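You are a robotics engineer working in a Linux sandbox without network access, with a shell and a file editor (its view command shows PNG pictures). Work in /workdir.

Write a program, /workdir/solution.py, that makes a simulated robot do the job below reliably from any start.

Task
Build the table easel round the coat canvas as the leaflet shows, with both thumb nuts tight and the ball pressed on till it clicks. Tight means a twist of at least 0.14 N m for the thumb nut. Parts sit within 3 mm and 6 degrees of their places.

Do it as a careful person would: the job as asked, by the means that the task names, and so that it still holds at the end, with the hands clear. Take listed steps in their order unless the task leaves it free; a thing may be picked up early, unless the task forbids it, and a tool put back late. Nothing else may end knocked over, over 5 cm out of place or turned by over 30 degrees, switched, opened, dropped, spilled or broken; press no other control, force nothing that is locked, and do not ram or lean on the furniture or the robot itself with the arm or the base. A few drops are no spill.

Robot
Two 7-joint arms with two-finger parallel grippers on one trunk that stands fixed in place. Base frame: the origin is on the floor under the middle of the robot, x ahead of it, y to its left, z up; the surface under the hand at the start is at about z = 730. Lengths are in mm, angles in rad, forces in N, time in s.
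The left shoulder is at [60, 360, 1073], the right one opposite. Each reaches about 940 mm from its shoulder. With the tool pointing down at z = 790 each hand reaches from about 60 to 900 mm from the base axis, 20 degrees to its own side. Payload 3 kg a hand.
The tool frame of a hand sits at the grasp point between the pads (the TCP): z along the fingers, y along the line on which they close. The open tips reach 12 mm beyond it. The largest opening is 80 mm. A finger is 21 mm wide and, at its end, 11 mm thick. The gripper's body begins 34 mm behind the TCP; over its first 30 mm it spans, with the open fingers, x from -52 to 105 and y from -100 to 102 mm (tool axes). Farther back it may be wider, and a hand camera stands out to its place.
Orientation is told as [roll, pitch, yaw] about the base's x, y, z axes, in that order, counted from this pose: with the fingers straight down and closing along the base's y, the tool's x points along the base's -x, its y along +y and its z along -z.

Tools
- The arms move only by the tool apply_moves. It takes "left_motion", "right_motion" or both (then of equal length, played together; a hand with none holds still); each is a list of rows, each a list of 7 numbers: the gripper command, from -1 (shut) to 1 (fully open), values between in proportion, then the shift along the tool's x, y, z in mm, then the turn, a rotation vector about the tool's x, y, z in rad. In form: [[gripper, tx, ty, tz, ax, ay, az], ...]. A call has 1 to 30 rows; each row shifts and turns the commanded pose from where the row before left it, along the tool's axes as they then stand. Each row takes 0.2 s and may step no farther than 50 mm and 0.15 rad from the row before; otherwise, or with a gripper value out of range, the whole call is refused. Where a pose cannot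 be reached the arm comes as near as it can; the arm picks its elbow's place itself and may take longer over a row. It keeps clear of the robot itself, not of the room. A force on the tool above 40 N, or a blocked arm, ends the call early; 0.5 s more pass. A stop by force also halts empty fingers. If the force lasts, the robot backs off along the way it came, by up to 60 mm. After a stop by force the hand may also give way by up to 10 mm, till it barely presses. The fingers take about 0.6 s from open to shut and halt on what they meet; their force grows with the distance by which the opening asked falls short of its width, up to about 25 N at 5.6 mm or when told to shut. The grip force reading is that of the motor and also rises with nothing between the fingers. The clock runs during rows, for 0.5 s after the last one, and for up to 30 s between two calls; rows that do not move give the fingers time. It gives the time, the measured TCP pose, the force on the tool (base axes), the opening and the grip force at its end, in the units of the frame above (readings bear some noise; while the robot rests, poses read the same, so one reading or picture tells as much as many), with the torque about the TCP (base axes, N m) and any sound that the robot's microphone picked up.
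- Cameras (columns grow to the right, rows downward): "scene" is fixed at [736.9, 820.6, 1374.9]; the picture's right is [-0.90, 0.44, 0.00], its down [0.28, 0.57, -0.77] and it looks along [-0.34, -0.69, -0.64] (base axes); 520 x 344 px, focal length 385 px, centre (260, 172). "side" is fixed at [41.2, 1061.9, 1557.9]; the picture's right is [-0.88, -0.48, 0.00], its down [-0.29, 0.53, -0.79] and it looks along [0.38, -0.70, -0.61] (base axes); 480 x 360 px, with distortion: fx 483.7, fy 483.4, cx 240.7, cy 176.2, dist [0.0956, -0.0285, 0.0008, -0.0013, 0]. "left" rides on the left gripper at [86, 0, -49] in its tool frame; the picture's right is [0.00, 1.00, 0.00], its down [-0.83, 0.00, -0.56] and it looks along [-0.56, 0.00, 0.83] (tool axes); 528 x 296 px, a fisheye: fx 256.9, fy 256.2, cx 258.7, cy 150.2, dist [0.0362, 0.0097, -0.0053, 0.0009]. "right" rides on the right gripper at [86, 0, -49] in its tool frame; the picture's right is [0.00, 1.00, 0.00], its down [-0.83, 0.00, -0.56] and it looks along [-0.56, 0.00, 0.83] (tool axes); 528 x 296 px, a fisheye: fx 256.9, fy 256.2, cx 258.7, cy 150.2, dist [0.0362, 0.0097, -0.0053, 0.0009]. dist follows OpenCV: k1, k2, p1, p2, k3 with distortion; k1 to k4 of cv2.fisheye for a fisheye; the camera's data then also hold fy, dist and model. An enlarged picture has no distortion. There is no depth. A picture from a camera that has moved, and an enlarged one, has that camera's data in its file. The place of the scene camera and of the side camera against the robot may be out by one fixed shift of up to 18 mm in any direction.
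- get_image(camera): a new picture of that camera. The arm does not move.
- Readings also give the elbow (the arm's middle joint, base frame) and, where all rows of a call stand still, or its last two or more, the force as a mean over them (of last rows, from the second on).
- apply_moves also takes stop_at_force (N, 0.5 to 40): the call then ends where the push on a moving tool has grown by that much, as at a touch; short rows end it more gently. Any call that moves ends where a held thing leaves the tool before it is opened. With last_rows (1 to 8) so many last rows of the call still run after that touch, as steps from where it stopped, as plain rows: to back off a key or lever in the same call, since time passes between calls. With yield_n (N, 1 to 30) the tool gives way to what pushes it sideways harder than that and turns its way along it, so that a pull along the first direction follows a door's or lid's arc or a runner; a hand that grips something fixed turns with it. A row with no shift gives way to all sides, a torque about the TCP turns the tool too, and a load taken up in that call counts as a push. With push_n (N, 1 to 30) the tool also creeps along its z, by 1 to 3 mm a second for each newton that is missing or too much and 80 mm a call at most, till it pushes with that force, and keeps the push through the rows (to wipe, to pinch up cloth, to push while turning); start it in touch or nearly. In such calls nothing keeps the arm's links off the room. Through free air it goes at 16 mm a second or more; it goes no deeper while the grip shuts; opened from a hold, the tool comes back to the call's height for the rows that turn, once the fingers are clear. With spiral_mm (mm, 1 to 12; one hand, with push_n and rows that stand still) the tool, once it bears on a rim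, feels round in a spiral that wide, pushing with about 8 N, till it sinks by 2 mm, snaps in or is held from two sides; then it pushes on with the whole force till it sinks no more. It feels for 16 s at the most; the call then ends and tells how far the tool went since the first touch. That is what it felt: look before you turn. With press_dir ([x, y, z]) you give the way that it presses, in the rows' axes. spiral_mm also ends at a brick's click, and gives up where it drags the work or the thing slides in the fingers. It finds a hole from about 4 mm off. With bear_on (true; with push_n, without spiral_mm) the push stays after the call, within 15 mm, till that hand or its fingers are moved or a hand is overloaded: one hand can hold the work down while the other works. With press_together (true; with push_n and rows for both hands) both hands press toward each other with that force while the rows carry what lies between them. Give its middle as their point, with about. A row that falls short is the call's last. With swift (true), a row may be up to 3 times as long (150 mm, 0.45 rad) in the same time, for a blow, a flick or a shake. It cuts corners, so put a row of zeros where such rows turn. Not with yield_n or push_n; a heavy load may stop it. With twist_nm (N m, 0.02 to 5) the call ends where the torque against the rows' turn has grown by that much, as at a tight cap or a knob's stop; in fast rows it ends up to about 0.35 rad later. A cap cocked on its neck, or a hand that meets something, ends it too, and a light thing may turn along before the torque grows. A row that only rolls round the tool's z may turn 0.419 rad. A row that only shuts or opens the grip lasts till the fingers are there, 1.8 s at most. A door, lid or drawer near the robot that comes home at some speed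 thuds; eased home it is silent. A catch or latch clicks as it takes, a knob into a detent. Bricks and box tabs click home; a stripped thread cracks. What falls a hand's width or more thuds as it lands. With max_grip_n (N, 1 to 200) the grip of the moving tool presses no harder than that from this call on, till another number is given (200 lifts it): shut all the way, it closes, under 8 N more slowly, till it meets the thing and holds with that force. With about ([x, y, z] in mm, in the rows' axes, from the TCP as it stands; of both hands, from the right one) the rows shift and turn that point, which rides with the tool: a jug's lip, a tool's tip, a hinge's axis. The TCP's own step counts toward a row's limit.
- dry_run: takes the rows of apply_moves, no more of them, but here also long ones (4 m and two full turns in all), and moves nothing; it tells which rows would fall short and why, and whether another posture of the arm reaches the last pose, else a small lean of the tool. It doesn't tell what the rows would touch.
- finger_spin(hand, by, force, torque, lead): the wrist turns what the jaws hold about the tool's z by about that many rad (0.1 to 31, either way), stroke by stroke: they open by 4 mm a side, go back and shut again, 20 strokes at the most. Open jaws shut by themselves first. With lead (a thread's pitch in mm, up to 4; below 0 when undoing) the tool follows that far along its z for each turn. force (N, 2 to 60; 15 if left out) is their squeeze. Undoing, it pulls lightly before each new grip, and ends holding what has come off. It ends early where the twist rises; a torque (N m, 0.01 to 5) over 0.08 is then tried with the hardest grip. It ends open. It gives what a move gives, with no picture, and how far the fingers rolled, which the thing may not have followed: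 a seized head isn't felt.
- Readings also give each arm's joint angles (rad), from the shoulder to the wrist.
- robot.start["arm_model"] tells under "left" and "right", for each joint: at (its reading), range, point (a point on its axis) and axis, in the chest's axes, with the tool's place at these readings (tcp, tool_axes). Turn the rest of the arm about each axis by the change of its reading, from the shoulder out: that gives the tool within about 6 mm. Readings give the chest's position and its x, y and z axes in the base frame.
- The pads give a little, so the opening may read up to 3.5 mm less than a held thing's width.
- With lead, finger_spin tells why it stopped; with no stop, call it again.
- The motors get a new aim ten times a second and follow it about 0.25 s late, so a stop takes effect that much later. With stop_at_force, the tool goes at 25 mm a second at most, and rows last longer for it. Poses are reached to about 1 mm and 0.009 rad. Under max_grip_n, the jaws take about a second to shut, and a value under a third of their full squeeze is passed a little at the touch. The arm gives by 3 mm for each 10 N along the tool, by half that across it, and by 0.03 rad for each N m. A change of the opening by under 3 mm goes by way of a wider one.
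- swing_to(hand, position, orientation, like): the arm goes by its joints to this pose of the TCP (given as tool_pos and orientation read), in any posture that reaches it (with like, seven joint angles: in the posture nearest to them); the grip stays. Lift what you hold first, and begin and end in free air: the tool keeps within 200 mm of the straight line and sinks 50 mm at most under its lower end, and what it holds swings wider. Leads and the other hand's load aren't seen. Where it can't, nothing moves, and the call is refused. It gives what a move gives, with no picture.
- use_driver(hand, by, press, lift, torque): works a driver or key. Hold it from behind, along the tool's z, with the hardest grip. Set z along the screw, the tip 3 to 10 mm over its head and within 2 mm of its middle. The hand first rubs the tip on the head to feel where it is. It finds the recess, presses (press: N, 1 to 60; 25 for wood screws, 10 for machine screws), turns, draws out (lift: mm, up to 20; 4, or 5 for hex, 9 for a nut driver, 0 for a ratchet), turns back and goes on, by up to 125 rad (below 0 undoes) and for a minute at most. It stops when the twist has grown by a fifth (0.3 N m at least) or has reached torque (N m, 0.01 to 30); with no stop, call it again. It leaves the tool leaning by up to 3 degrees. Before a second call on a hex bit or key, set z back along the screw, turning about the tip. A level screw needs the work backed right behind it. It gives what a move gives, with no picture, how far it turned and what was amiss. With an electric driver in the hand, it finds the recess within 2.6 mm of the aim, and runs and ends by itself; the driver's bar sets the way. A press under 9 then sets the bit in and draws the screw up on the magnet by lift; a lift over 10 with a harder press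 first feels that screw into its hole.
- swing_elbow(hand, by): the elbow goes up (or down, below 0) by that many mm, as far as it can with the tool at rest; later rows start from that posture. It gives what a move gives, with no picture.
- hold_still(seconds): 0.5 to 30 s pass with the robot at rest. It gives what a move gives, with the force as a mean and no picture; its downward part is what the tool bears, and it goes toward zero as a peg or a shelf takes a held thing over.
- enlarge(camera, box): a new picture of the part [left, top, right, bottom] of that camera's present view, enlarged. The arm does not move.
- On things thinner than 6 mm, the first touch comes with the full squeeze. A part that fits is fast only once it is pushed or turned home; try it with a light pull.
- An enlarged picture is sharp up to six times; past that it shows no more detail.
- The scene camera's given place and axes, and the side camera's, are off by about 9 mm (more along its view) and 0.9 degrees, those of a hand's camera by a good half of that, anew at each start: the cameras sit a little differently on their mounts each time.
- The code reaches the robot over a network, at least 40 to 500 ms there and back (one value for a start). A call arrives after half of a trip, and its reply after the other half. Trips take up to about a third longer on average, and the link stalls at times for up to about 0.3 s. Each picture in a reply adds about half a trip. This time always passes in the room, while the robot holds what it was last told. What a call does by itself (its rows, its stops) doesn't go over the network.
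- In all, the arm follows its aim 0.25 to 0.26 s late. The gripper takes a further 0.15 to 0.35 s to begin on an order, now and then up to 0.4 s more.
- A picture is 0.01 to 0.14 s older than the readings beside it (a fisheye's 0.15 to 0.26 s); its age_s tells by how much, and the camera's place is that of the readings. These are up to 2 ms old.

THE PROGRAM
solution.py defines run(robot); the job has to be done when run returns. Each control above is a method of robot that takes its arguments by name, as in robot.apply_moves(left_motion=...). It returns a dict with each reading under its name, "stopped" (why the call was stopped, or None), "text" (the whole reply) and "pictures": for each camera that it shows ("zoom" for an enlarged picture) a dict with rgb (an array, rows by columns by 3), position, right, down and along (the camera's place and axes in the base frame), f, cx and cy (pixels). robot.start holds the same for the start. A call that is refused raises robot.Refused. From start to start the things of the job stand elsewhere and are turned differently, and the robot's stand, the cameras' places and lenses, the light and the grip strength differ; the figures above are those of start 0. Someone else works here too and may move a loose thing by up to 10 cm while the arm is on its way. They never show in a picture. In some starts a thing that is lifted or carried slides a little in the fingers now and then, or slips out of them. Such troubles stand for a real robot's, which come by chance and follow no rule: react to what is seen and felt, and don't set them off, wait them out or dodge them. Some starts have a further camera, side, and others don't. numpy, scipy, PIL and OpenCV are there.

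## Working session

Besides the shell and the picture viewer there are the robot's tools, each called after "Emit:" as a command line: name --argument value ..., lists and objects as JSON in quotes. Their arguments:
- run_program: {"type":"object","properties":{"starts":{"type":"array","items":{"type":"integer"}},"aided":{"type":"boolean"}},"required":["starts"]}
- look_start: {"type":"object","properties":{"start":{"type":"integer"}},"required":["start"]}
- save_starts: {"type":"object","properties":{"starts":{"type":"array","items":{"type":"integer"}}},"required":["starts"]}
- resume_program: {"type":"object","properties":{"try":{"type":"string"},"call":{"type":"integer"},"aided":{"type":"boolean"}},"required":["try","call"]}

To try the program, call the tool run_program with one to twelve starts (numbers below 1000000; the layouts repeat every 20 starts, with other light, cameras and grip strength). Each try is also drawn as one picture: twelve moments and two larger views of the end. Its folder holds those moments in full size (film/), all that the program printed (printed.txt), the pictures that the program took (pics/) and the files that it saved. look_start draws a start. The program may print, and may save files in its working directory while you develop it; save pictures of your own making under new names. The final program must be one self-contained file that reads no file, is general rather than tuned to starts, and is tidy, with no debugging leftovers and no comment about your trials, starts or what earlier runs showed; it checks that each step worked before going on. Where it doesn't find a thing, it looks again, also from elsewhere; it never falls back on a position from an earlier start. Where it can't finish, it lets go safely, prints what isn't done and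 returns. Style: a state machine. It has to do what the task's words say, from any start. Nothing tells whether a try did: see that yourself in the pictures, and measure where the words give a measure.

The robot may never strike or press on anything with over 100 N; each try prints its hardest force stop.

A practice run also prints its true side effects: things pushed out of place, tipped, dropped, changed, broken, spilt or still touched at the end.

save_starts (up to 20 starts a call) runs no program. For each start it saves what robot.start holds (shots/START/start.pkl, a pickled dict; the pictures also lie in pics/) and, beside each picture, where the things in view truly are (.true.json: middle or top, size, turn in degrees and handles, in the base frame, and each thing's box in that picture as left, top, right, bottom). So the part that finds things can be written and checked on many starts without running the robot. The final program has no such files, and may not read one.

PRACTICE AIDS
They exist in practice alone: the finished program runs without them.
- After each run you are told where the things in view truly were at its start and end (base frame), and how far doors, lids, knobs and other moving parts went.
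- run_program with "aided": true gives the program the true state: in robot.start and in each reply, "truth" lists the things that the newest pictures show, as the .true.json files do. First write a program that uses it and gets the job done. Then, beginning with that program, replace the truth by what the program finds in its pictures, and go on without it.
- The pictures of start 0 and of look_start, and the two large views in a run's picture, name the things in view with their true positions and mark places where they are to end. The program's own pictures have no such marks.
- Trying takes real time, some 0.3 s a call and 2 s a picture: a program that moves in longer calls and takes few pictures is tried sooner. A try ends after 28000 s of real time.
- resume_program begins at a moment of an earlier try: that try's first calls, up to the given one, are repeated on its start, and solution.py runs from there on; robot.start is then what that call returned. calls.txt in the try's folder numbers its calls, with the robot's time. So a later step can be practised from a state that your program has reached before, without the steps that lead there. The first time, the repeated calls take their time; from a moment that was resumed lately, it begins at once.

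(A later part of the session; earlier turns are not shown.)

```bash
cd /workdir && ls && wc -l src/*.py && cat build.py
```

```text
build.py
dev
pics
runs
shots
solution.py
src
start0
view
   233 src/a_geometry.py
   154 src/b_parts.py
   270 src/c_vision.py
   275 src/d_arms.py
   254 src/e_world.py
   312 src/f_search.py
   213 src/g_scout.py
   297 src/h_grips.py
    63 src/i_steps.py
    41 src/j_handling.py
   376 src/k_builder.py
  2488 total
"""build.py -> final solution.py ; build.py dev [key=value ...] -> with harness (stop=regex, resume=ckfile, state=, script=)"""
import glob,sys,json,re,os
text='\n\n'.join(open(f).read() for f in sorted(glob.glob('/workdir/src/*.py')))
if sys.argv[1:]:
    text+='\n\n'+open('/workdir/dev/harness.py').read(); cfg={'resume':{}}
    for a in sys.argv[2:]:
        k,v=a.split('=',1)
        if k=='resume':
            run,pat=v.split(':'); f=sorted(glob.glob(f'/workdir/runs/{run}*/ck/*{pat}*'))
            f=f[0]; cfg['resume'][re.search(r'start(\d+)',f).group(1)]=f; print('try',f.split('/')[3],'call',int(os.path.basename(f).split('_')[0]),os.path.basename(f))
        else: cfg[k]='/workdir/'+v if k=='script' else v
    json.dump(cfg,open('/workdir/dev/cfg.json','w'))
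else: text=''.join(l for l in text.splitlines(True) if not l.rstrip().endswith('# dev'))
compile(text,'solution.py','exec')
open('/workdir/solution.py','w').write(text)
print(len(text.splitlines()),'lines')
```

```bash
cd /workdir && cat src/a_geometry.py src/b_parts.py
```

```text
import copy
import enum
import functools
import itertools
from collections import Counter, namedtuple

import cv2
import numpy as np
from scipy.linalg import block_diag
from scipy.spatial import ConvexHull, cKDTree
from scipy.spatial.transform import Rotation

# ---------------------------------------------------------------------------
# Poses (4 x 4 matrices, mm)
# ---------------------------------------------------------------------------

X, Y, Z = np.eye(3)
DEG = np.pi / 180


def unit(v):
    v = np.asarray(v, float)
    return v / np.maximum(np.linalg.norm(v, axis=-1, keepdims=True), 1e-12)


def rot(vector):
    return cv2.Rodrigues(np.asarray(vector, float))[0]


def rotvec(R):
    return Rotation.from_matrix(R[:3, :3]).as_rotvec()


def frame(p=(0, 0, 0), R=None):
    T = np.eye(4)
    T[:3, 3] = p
    if R is not None:
        T[:3, :3] = R
    return T


def turn(vector):
    return frame(R=rot(vector))


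def inv(T):
    return frame(-T[:3, :3].T @ T[:3, 3], T[:3, :3].T)


def apply(T, points):
    return np.asarray(points, float) @ T[:3, :3].T + T[:3, 3]


def shifted(T, offset):
    return frame(T[:3, 3] + offset, T[:3, :3])


def gap(A, B):
    """Distance and angle between two poses."""
    cosine = (np.trace(A[:3, :3].T @ B[:3, :3]) - 1) / 2
    return np.linalg.norm(A[:3, 3] - B[:3, 3]), np.arccos(np.clip(cosine, -1, 1))


def between(A, B, s):
    step = rotvec(A[:3, :3].T @ B[:3, :3])
    return frame(A[:3, 3] + s * (B[:3, 3] - A[:3, 3]), A[:3, :3] @ rot(s * step))


def swing(a, b):
    """The smallest rotation that takes direction a to direction b."""
    a, b = unit(a), unit(b)
    axis = np.cross(a, b)
    if np.linalg.norm(axis) < 1e-9:
        axis = np.cross(a, X if abs(a[0]) < 0.9 else Y)
    return rot(unit(axis) * np.arccos(np.clip(a @ b, -1, 1)))


def level(T):
    """The nearest pose whose z points straight up."""
    return frame(T[:3, 3], swing(T[:3, 2], Z) @ T[:3, :3])


def tool_frame(p, approach, closing):
    z = unit(approach)
    y = unit(closing - z * (z @ closing))
    return frame(p, np.column_stack([np.cross(y, z), y, z]))


# ---------------------------------------------------------------------------
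# Shapes: convex solids with the edges that show in a picture
# ---------------------------------------------------------------------------

class Shape:
    """A rigid thing, put together from blocks, turned pieces and hole rims."""

    def __init__(self, step=3.0):
        self.step = step
        self.solids = []
        self.planes = []
        self.lathes = []
        self.points = np.zeros((0, 3))
        self.tangents = np.zeros((0, 3))

    def solid(self, vertices):
        vertices = np.asarray(vertices, float)
        self.solids.append(vertices)
        self.planes.append(np.unique(ConvexHull(vertices).equations.round(5), axis=0))
        return self

    def line(self, a, b):
        a, b = np.array(a, float), np.array(b, float)
        n = int(max(3, np.linalg.norm(b - a) / self.step))
        s = np.linspace(0, 1, n + 2)[1:-1, None]
        self.points = np.vstack([self.points, a + s * (b - a)])
        self.tangents = np.vstack([self.tangents, np.tile(unit(b - a), (n, 1))])
        return self

    def rectangle(self, x, y, z):
        """An axis-parallel rectangle: two of x, y and z are ranges."""
        c = list(itertools.product(*[np.atleast_1d(v) for v in (x, y, z)]))
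        for i, j in ((0, 1), (1, 3), (3, 2), (2, 0)):
            self.line(c[i], c[j])
        return self

    def circle(self, centre, radius, axis=Z):
        a = np.linspace(0, 2 * np.pi, int(max(16, 7 * radius / self.step)), endpoint=False)
        ring = np.column_stack([np.cos(a), np.sin(a), 0 * a]) @ swing(Z, axis).T
        self.points = np.vstack([self.points, np.add(centre, radius * ring)])
        self.tangents = np.vstack([self.tangents, np.cross(axis, ring)])
        return self

    def block(self, x, y, z, edges='xyz', base=True):
        """A block with its edges along the named axes; base=False omits the lowest."""
        c = np.array(list(itertools.product(x, y, z)), float)
        for i, j in itertools.combinations(range(8), 2):
            along = np.flatnonzero(c[i] != c[j])
            if len(along) == 1 and 'xyz'[along[0]] in edges and (base or c[j, 2] != z[0]):
                self.line(c[i], c[j])
        return self.solid(c)

    def lathe(self, profile, at=(0, 0, 0), axis=Z):
        """A convex turned piece; the profile lists (radius, height) from below."""
        profile = np.array(profile, float)
        T = frame(at, swing(Z, axis))
        self.lathes.append((profile, T))
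        a = np.linspace(0, 2 * np.pi, 16, endpoint=False)
        rings = [np.column_stack([r * np.cos(a), r * np.sin(a), z + 0 * a]) for r, z in profile]
        return self.solid(apply(T, np.vstack(rings)))

    def add(self, other, T):
        """Take in another shape at a pose."""
        for vertices in other.solids:
            self.solid(apply(T, vertices))
        self.lathes += [(profile, T @ place) for profile, place in other.lathes]
        self.points = np.vstack([self.points, apply(T, other.points)])
        self.tangents = np.vstack([self.tangents, other.tangents @ T[:3, :3].T])
        return self

    def done(self, spacing=4.0):
        self.vertices = np.vstack(self.solids)
        low, high = self.vertices.min(0), self.vertices.max(0)
        self.centre = (low + high) / 2
        self.radius = np.linalg.norm(self.vertices - self.centre, axis=1).max()
        self.cloud = np.vstack([self._surface(v, spacing) for v in self.solids])
        return self

    @staticmethod
    def _surface(vertices, spacing):
        """Points that cover a solid's surface."""
        found = []
        for a, b, c in vertices[ConvexHull(vertices).simplices]:
            n = int(np.ceil(max(np.linalg.norm(e) for e in (b - a, c - a, c - b)) / spacing * 1.5))
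            u, v = np.triu_indices(n + 1)
            found.append(a + np.outer(u, b - a) / n + np.outer(n - v, c - a) / n)
        found = np.vstack(found)
        _, first = np.unique(np.round(found / spacing), axis=0, return_index=True)
        return np.vstack([vertices[::1 + len(vertices) // 40], found[first]])

    def blocks(self, eye, points, shrink=0.3):
        """Which sight lines from eye to the points pass through the shape."""
        hidden = np.zeros(len(points), bool)
        rays = points - eye
        for planes in self.planes:
            start = planes[:, :3] @ eye + planes[:, 3] + shrink
            rate = rays @ planes[:, :3].T
            rate[np.abs(rate) < 1e-9] = 1e-9
            t = -start / rate
            enter = np.where(rate < 0, t, 0).max(1)
            leave = np.where(rate > 0, t, 1).min(1)
            hidden |= enter < np.minimum(leave, 1)
        return hidden

    def _contour(self, profile, eye):
        """Outline points and tangents of a turned piece, seen from eye."""
        r, z = profile.T
        bearing, reach = np.arctan2(eye[1], eye[0]), max(np.hypot(eye[0], eye[1]), 1e-6)
        normal = unit(np.column_stack([np.diff(z), -np.diff(r)]))
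        limit = (r[:-1] - normal[:, 1] / normal[:, 0] * (eye[2] - z[:-1])) / reach
        half = np.arccos(np.clip(limit, -1, 1))
        points, tangents = [], []
        for i in np.flatnonzero(np.abs(limit) < 1):
            for a in (bearing - half[i], bearing + half[i]):
                ends = np.column_stack([r[i:i + 2] * np.cos(a), r[i:i + 2] * np.sin(a), z[i:i + 2]])
                n = int(max(1, np.linalg.norm(ends[1] - ends[0]) / self.step))
                points.append(ends[0] + np.outer((np.arange(n) + 0.5) / n, ends[1] - ends[0]))
                tangents.append(np.tile(unit(ends[1] - ends[0]), (n, 1)))
        half = np.r_[np.pi * (eye[2] < z[0]), half, np.pi * (eye[2] > z[-1])]
        for i in range(len(r)):
            n = int(abs(half[i + 1] - half[i]) * r[i] / self.step + 0.5)
            if n:
                a = half[i] + (half[i + 1] - half[i]) * (np.arange(n) + 0.5) / n
                a = np.r_[bearing - a, bearing + a]
                points.append(np.column_stack([r[i] * np.cos(a), r[i] * np.sin(a), z[i] + 0 * a]))
                tangents.append(np.column_stack([-np.sin(a), np.cos(a), 0 * a]))
        if not points:
            return np.zeros((0, 3)), np.zeros((0, 3))
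        return np.vstack(points), np.vstack(tangents)

    def edges(self, eye):
        """Points and tangents of all edges that are in sight from eye."""
        return self._edges(tuple(6 * np.round(eye / 6)))

    @functools.lru_cache(maxsize=256)
    def _edges(self, eye):
        eye = np.array(eye)
        points, tangents = [self.points], [self.tangents]
        for profile, T in self.lathes:
            p, t = self._contour(profile, apply(inv(T), eye))
            points.append(apply(T, p))
            tangents.append(t @ T[:3, :3].T)
        points, tangents = np.vstack(points), np.vstack(tangents)
        seen = ~self.blocks(eye, points)
        return points[seen], tangents[seen]
# ---------------------------------------------------------------------------
# The kit. Each part's axes are those of the built easel: x to its back, z up.
# ---------------------------------------------------------------------------

DECK = 36.0                                            # top of the box over the mat
SOCKETS = frame((29.3, 0, 60.3), rot(8 * DEG * Y))     # between the two mouths; the easel leans back
POST_Y = 50.0
RING = (-50.0, -62.0)
CLIP_X, CLIP_Y = -56.5, (-6.0, 40.0)
SLOT_Z = (8.0, 31.0)
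MAT_HALF, MAT_THICKNESS = np.array([170.0, 350.0]), 8.0
TABLE = np.array([(-210.0, -915.0), (490.0, 435.0)])   # its corners, from the middle of the mat
PAGE = turn(30 * DEG * Y)                              # how the leaflet leans
PEG_HOLE, SHOULDER = 35.0, 138.0                       # over an upright's foot
PEG_PIN = 17.5


def make_socket_block():
    s = Shape(3.0).block((-16, 16), (-75, 75), (-25, 0), base=False)
    s.step = 1.5
    for y in (-POST_Y, POST_Y):
        s.rectangle((-7.3, 7.3), (y - 7.3, y + 7.3), 0)
    return s


def make_box():
    s = Shape(5.0).block((-77.5, 77.5), (-90, 90), (0, DECK), base=False).add(make_socket_block(), SOCKETS)
    s.step = 2.5
    s.rectangle(-77.5, (-29, 29), SLOT_Z)
    s.lathe([(21, DECK), (21, DECK + 6)], (*RING, 0)).circle((*RING, DECK + 6), 18).circle((*RING, DECK + 6), 21)
    for y in CLIP_Y:
        s.block((CLIP_X - 12, CLIP_X + 12), (y - 3.6, y + 3.6), (DECK, DECK + 9), edges='')
        for x in (CLIP_X - 12, CLIP_X + 7):
            s.block((x, x + 5), (y - 3.6, y + 3.6), (DECK, DECK + 16), base=False)
    return s.done()


def make_upright():
    s = Shape().block((-7, 7), (-7, 7), (1.5, SHOULDER), base=False)
    s.block((-5.5, 5.5), (-5.5, 5.5), (0, 1.5), edges='').rectangle((-5.5, 5.5), (-5.5, 5.5), 0)
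    s.step = 1.5
    s.lathe([(2.4, SHOULDER), (2.4, 165), (1.5, 166)])
    return s.circle((-7, 0, PEG_HOLE), 3.1, X).circle((7, 0, PEG_HOLE), 3.1, X).done()


def make_ledge():
    s = Shape().block((-38, 13), (-72, 72), (0, 12)).block((-38, -32.3), (-72, 72), (12, 16.7), base=False)
    s.block((-12.8, -8.5), (-38, 38), (12, 16.7), base=False)
    for y in (-POST_Y, POST_Y):
        s.rectangle((-7.5, 7.5), (y - 7.5, y + 7.5), 12)
    return s.done()


def make_rail():
    s = Shape().block((-13, 13), (-65, 65), (0, 18)).rectangle((-5.5, 5.5), (-9.5, 9.5), 18)
    return s.circle((0, -POST_Y, 18), 3.5).circle((0, POST_Y, 18), 3.5).done()


def make_mast():
    s = Shape().block((-5, 5), (-9, 9), (0, 88), edges='z').lathe([(3.5, 88), (3.5, 96.5), (2.2, 98)])
    return s.rectangle((-3.5, 3.5), (-7.5, 7.5), 0).rectangle((-4, 4), (-8, 8), 88).done()


def make_clamp():
    s = Shape(2.0).block((-37, 11), (-22, 22), (0, 16)).block((-37, -33), (-22, 22), (-6, 0))
    return s.rectangle((-5.5, 5.5), (-9.5, 9.5), 16).done()


def make_drawer():
    s = Shape().block((0, 118.5), (-28, 28), (0, 3), edges='')
    for x, y in (((0, 6), (-28, 28)), ((113, 118.5), (-28, 28)), ((0, 118.5), (-28, -24)), ((0, 118.5), (24, 28))):
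        s.block(x, y, (0, 22), edges='')
    s.rectangle((0, 118.5), (-28, 28), 0).rectangle((0, 118.5), (-28, 28), 22).rectangle((6, 113), (-24, 24), 22)
    for x, y in itertools.product((0, 118.5), (-28, 28)):
        s.line((x, y, 0), (x, y, 22))
    s.step = 1.5
    s.lathe([(3.3, 0), (3.3, 7)], (0, 0, 11), -X)
    return s.lathe([(5, 6.5), (6.1, 7.6), (6.1, 12.8), (4.8, 14)], (0, 0, 11), -X).done()


def make_peg():
    s = Shape(1.5).lathe([(1.6, 0), (2.8, 1.9), (2.8, PEG_PIN)])
    return s.lathe([(6, PEG_PIN), (6.35, PEG_PIN + 0.4), (6.35, 37.2), (4.8, 39)]).done()


def make_nut():
    s = Shape(1.5).lathe([(6.4, 0), (7, 0.6), (7, 3.8)]).lathe([(10.6, 3.8), (11.7, 4.9), (11.7, 12.9), (10.6, 14)])
    return s.circle((0, 0, 14), 3.3).circle((0, 0, 0), 3.3).done()


def make_ball():
    a = np.radians(np.arange(-56, 89, 16))
    s = Shape(1.5).lathe(np.column_stack([11.9 * np.cos(a), 11.8 + 11.9 * np.sin(a)]))
    return s.lathe([(7.5, 0), (7.5, 3)]).circle((0, 0, 0), 3.7).done()


def make_pot():
    s = Shape(2.0).lathe([(16.5, 0), (17.05, 27.8)]).lathe([(17.4, 27.8), (17.4, 30)])
    return s.circle((0, 0, 30), 15.7).circle((0, 0, 30), 17.4).done()


def make_brush():
    s = Shape(2.0).lathe([(2.8, -60), (4.5, -42), (5, -25), (5, 20), (3.8, 40)], axis=Y)
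    return s.lathe([(3.8, 40), (3.6, 48), (0.6, 60)], axis=Y).done()


def make_canvas():
    return Shape(5.0).block((-8, 8), (-50, 50), (0, 150)).done()


def make_mat():
    """The work mat with its grey rests; the origin is the middle of its top."""
    (x, y), s = MAT_HALF, Shape(8.0)
    s.rectangle((-x, x), (-y, y), 0)
    for side in (-1, 1):
        s.block((-x, x), (side * y - side, side * y), (-MAT_THICKNESS, 0), edges='')
        s.block((side * x - side, side * x), (-y, y), (-MAT_THICKNESS, 0), edges='')
    s.step = 4.0
    s.block((-16, 6), (-313, -229), (0, 20), base=False)
    for y in (-140, -170):
        s.block((101, 137), (y - 4, y + 4), (0, 7), base=False)
    for x in (117.5, 142.5):
        s.block((x - 4, x + 4), (-310, -240), (0, 16), base=False)
    for x, y in (*itertools.product((-125, -73), (202, 290)), (135, 210), (135, 270), (53, -205), (53, -251)):
        s.block((x - 12, x + 12), (y - 4, y + 4), (0, 8), edges='')
    for x, y in itertools.product((43.5, 62.5), (-205, -251)):
        s.block((x - 2.5, x + 2.5), (y - 4, y + 4), (8, 15), edges='')
    return s.lathe([(3, 0), (3, 8)], (-74, -299, 0)).done()


def make_leaflet():
    """The leaflet on its stand; the origin is on the table, under the middle of its lower edge."""
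    page = Shape(10.0).block((0, 4), (-210, 210), (6, 306), edges='').rectangle(0, (-210, 210), (6, 306))
    for z in (14.5, 102, 189, 276.5):
        page.line((0, -201, z), (0, 201, z))
    for y, z in ((-201.5, 14.5), (-121, 102), (-40.3, 14.5), (40.3, 102), (121, 14.5), (201.5, 14.5)):
        page.line((0, y, z), (0, y, 276.5))
    page.step = 3.0
    page.rectangle(0, (-158, -83), (23, 85))
    return Shape().add(page, PAGE).block((0, 190), (-210, 210), (0, 4), edges='').done(9.0)


def make_room():
    """The walls and the shelf round the table, in the mat's axes."""
    s = Shape().block((TABLE[1][0], TABLE[1][0] + 1), (TABLE[0][1], TABLE[1][1]), (0, 700), edges='')
    s.block((-400, TABLE[1][0]), (TABLE[0][1] - 1, TABLE[0][1]), (0, 700), edges='')
    return s.block((80, TABLE[1][0]), (TABLE[1][1] + 10, TABLE[1][1] + 200), (0, 700), edges='').done(30.0)


SHAPES = {'mat': make_mat(), 'leaflet': make_leaflet(), 'room': make_room(),
          'box': make_box(), 'upright': make_upright(), 'ledge': make_ledge(), 'rail': make_rail(),
          'mast': make_mast(), 'clamp': make_clamp(), 'drawer': make_drawer(), 'peg': make_peg(),
          'nut': make_nut(), 'ball': make_ball(), 'pot': make_pot(), 'brush': make_brush(),
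          'canvas': make_canvas()}
```

```bash
cd /workdir && cat src/c_vision.py
```

```text
# ---------------------------------------------------------------------------
# Pictures, and fitting a shape's edges to them
# ---------------------------------------------------------------------------

TONE = 1024


class Camera:
    """How a hand's camera differs from what the robot states of it."""

    def __init__(self):
        self.offset, self.stretch = np.eye(4), 0.0


class View:
    """An undistorted picture with its camera's pose (x right, y down, z along)."""

    def __init__(self, picture, camera):
        self.rgb, self.camera = np.asarray(picture['rgb']), camera
        self.middle = np.array([picture['cx'], picture['cy']], float)
        self.given, self.given_f = camera_pose(picture), float(picture['f'])
        self.size = np.array(self.rgb.shape[1::-1])
        self.screens = []
        self._cache = {}
        self.correct()

    def correct(self):
        self.pose, self.f = self.given @ self.camera.offset, self.given_f * (1 + self.camera.stretch)

    def relative_to(self, carrier):
        """The same picture, told in the axes of something that moves."""
        other = copy.copy(self)
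        other.pose = inv(carrier) @ self.pose
        other.screens = [(shape, inv(carrier) @ T) for shape, T in self.screens]
        return other

    @property
    def eye(self):
        return self.pose[:3, 3]

    def project(self, points):
        q = (np.asarray(points, float) - self.eye) @ self.pose[:3, :3]
        return self.f * q[..., :2] / np.maximum(q[..., 2:], 1.0) + self.middle

    def project_sheet(self, points):
        """The same for an array of rows and columns, but faster."""
        K = np.array([[self.f, 0, self.middle[0]], [0, self.f, self.middle[1]], [0, 0, 1]])
        q = cv2.transform(points.astype(np.float32), K @ inv(self.pose)[:3])
        return q[..., :2] / np.maximum(q[..., 2:], 1)

    def ray(self, pixels):
        xy = (np.asarray(pixels, float) - self.middle) / self.f
        return np.concatenate([xy, np.ones_like(xy[..., :1])], -1) @ self.pose[:3, :3].T

    def at_height(self, pixels, z):
        ray = self.ray(pixels)
        return self.eye + ray * (z - self.eye[2]) / ray[..., 2:]

    def scale(self, point):
        """Pixels to the mm at a point."""
        return self.f / max((point - self.eye) @ self.pose[:3, 2], 20.0)

    def contains(self, pixels, margin=0):
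        inside = (pixels >= margin) & (pixels <= self.size - 1 - margin)
        return inside[..., 0] & inside[..., 1]

    def hidden(self, points, others=()):
        """Which points lie behind the hands or the other things."""
        return screened(self.eye, points, [*self.screens, *others])

    def tones(self, blur):
        """The picture as smoothed logarithms (in 1/TONE), with colour counting above brightness."""
        if blur not in self._cache:
            log = np.log(cv2.GaussianBlur(self.rgb.astype(np.float32), (0, 0), blur) + 25)
            grey = log.mean(2, keepdims=True)
            self._cache[blur] = (TONE * (2 * log - grey)).astype(np.int16)
        return self._cache[blur]


def screened(eye, points, solids):
    """Which points cannot be seen from eye for the solids, a list of (shape, pose)."""
    hidden = np.zeros(len(points), bool)
    rays = points - eye
    for shape, T in solids if len(points) else ():
        centre = apply(T, shape.centre) - eye
        s = np.clip(rays @ centre / (rays ** 2).sum(1), 0, 1)
        near = np.linalg.norm(s[:, None] * rays - centre, axis=1) < shape.radius
        if near.any():
            back = inv(T)
            hidden[near] |= shape.blocks(apply(back, eye), apply(back, points[near]))
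    return hidden


def camera_pose(picture):
    axes = np.column_stack([picture['right'], picture['down'], picture['along']])
    u, _, vt = np.linalg.svd(axes.astype(float))
    return frame(picture['position'], u @ vt)


def sample(image, pixels):
    pixels = pixels.astype(np.float32)
    return cv2.remap(image, pixels[..., 0], pixels[..., 1], cv2.INTER_LINEAR,
                     borderMode=cv2.BORDER_REPLICATE)


def visible_edges(shape, pose, view, others=()):
    """A shape's edge points in a view: in its own axes, as pixels, and their normals."""
    centre = apply(pose, shape.centre)
    if not view.contains(view.project(centre), -2 * shape.radius * view.scale(centre)):
        return np.zeros((0, 3)), np.zeros((0, 2)), np.zeros((0, 2))
    points, tangents = shape.edges(apply(inv(pose), view.eye))
    world = apply(pose, points)
    pixels = view.project(world)
    along = view.project(world + tangents @ pose[:3, :3].T) - pixels
    keep = view.contains(pixels, 3) & (np.linalg.norm(along, axis=1) > 0.25 * view.scale(pose[:3, 3]))
    keep[keep] = ~view.hidden(world[keep], others)
    along = unit(along[keep])
    return points[keep], pixels[keep], np.column_stack([-along[:, 1], along[:, 0]])


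def nearest_edges(view, pixels, normals, reach):
    """Offset (pixels) and strength of the picture's edge across each point."""
    step = max(0.7, reach / 10)
    k = np.arange(-np.ceil(reach / step) - 2, np.ceil(reach / step) + 3) * step
    image = view.tones(0.6 if step < 1 else 1.0 if step < 2 else 1.8)
    across = pixels[:, None] + k[None, :, None] * normals[:, None]
    along = max(1.5, step) * np.column_stack([normals[:, 1], -normals[:, 0]])[:, None]
    profile = sum(sample(image, across + s * along) for s in (-1, 0, 1)) / (3 * TONE)
    change = np.linalg.norm(profile[:, 2:] - profile[:, :-2], axis=2)
    left, mid, right = change[:, :-2], change[:, 1:-1], change[:, 2:]
    merit = np.sqrt(mid) * np.exp(-0.5 * (k[2:-2] / reach) ** 2) * ((mid >= left) & (mid >= right))
    rows, best = np.arange(len(pixels)), merit.argmax(1)
    a, b, c = left[rows, best], mid[rows, best], right[rows, best]
    offset = k[2:-2][best] + step * np.clip(0.5 * (c - a) / np.maximum(2 * b - a - c, 1e-6), -0.5, 0.5)
    return offset, np.where(merit[rows, best] > 0, np.clip((b - 0.025) / 0.15, 0, 1), 0)


def pixel_rates(view, world, normals):
    """How far each pixel moves along its normal for a shift of its point."""
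    q = (world - view.eye) @ view.pose[:3, :3]
    slope = -(normals * q[:, :2]).sum(1) / q[:, 2]
    return (view.f / q[:, 2:] * np.column_stack([normals, slope])) @ view.pose[:3, :3].T


def nudge(pose, centre, step):
    """Shift a pose by step[:3] and turn it about centre by step[3:]."""
    R = rot(step[3:])
    return frame(R @ (pose[:3, 3] - centre) + centre + step[:3], R @ pose[:3, :3])


def robust_step(J, residual, weight, spread, prior, drift):
    """Weighted least squares that pays little heed to outliers."""
    step = np.zeros(J.shape[1])
    for _ in range(4):
        w = weight / (1 + ((residual - J @ step) / spread) ** 2)
        step = np.linalg.solve((J.T * w) @ J + prior, (J.T * w) @ residual - prior @ drift)
    return step


def fit(shape, pose, views, reaches=(4, 2.5, 1.5, 1, 0.6, 0.6), sigma=(10, 10, 10, 0.3, 0.3, 0.3),
        others=()):
    """Move a pose till the shape's edges lie on those of the views.

    reaches: how far (mm) edges are sought in each round; sigma: how far the
    pose is expected to be off along and about the three axes, or its certainty.
    """
    first = pose
    prior = sigma if np.ndim(sigma) == 2 else certainty(sigma)
    for reach in reaches:
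        centre = apply(pose, shape.centre)
        J, residual, weight = [], [], []
        for view in views:
            points, pixels, normals = visible_edges(shape, pose, view, others)
            if len(points):
                scale = view.scale(centre)
                offset, strength = nearest_edges(view, pixels, normals, max(reach * scale, 1.5))
                world = apply(pose, points)
                rates = pixel_rates(view, world, normals) / scale
                J.append(np.hstack([rates, np.cross(world - centre, rates)]))
                residual.append(offset / scale)
                weight.append(strength / (0.3 ** 2 + scale ** -2))
        if not J:
            break
        drift = np.r_[centre - apply(first, shape.centre), rotvec(pose @ inv(first))]
        pose = nudge(pose, centre, robust_step(np.vstack(J), np.concatenate(residual),
                                               np.concatenate(weight), 0.35 * reach, prior, drift))
    return pose


def agreement(shape, pose, views, others=(), within=0.5):
    """The share of a shape's visible edges that the views bear out, and their number."""
    found = []
    for view in views:
        points, pixels, normals = visible_edges(shape, pose, view, others)
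        if len(points):
            near = max(within * view.scale(apply(pose, shape.centre)), 1.2)
            offset, strength = nearest_edges(view, pixels, normals, 1.5 * near)
            found.append(np.sqrt(strength) * np.exp(-0.5 * (offset / near) ** 2))
    found = np.concatenate(found) if found else np.zeros(0)
    return found.sum() / (len(found) + 3), len(found)


def certainty(sigma, thing=None, axes=None):
    """The weights of a pose's six errors, from how large they may be along and about some axes."""
    A = np.eye(6)
    if axes is not None:
        A[:3, 3:] = np.cross(axes[:3, 3] - thing.centre, np.eye(3))
        A = np.kron(np.eye(2), axes[:3, :3].T) @ A
    return A.T @ np.diag(1 / np.square(sigma, dtype=float)) @ A


def adjust(things, views, reaches, slack, screens):
    """Fit the poses of things and the errors of the views' cameras together.

    things maps each thing to the certainty of its pose; slack tells how far a
    camera's place, direction and scale may be off; screens are things that hide others.
    """
    cameras = list(dict.fromkeys(view.camera for view in views))
    column = {key: 7 * i for i, key in enumerate([*cameras, *things])}
    prior = block_diag(*[np.diag(np.repeat(slack, (3, 3, 1)) ** -2.0)] * len(cameras),
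                       *[block_diag(weights, 1) for weights in things.values()])
    drift = np.zeros(len(prior))
    for reach in reaches:
        J, residual, weight = [np.zeros((0, len(prior)))], [[]], [[]]
        for view, thing in itertools.product(views, things):
            others = [(other.shape, other.pose) for other in screens if other is not thing]
            points, pixels, normals = visible_edges(thing.shape, thing.pose, view, others)
            if not len(points):
                continue
            world, scale, R = apply(thing.pose, points), view.scale(thing.centre), view.pose[:3, :3]
            offset, strength = nearest_edges(view, pixels, normals, max(reach * scale, 1.5))
            rates = pixel_rates(view, world, normals) / scale
            rows, i, j = np.zeros((len(points), len(prior))), column[view.camera], column[thing]
            rows[:, i:i + 6] = -np.hstack([rates @ R, np.cross(world - view.eye, rates) @ R])
            rows[:, i + 6] = ((pixels - view.middle) * normals).sum(1) / scale
            rows[:, j:j + 6] = np.hstack([rates, np.cross(world - thing.centre, rates)])
            J.append(rows)
            residual.append(offset / scale)
            weight.append(strength / (0.6 ** 2 + scale ** -2))
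        step = robust_step(np.vstack(J), np.concatenate(residual), np.concatenate(weight), 0.4 * reach, prior, drift)
        drift += step
        steps = dict(zip(column, step.reshape(-1, 7)))
        for camera in cameras:
            camera.offset = camera.offset @ frame(steps[camera][:3], rot(steps[camera][3:6]))
            camera.stretch += steps[camera][6]
        for view in views:
            view.correct()
        for thing in things:
            thing.pose = nudge(thing.pose, thing.centre, steps[thing][:6])


def calibrate(things, views, reaches):
    """Find how the cameras really sit on the hands, from pictures of things at rest."""
    flat = {thing: 1e-5 if thing.kind in ('mat', 'box') else 0.03 for thing in things}
    adjust({thing: certainty((20, 20, 20, tilt, tilt, 0.1)) for thing, tilt in flat.items()}, views, reaches,
           (6, 0.012, 0.002), [thing for thing in things if thing.kind == 'box'])


def compare(things, views, screens):
    """Measure how things lie to each other, letting each picture be a little off as a whole."""
    for view in views:
        view.camera = copy.copy(view.camera)
    adjust(things, views, (2, 1.5, 1, 1, 0.7, 0.7), (0.4, 0.002, 0.001), screens)


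def best_fit(shape, starts, views, others, sigma):
    """The best of the fits from several starting poses, and its agreement."""
    fits = [fit(shape, pose, views, (4, 3, 2, 1.5, 1), sigma, others) for pose in starts]
    shares = [agreement(shape, pose, views, others, 0.7)[0] for pose in fits]
    return fits[np.argmax(shares)], max(shares)
```

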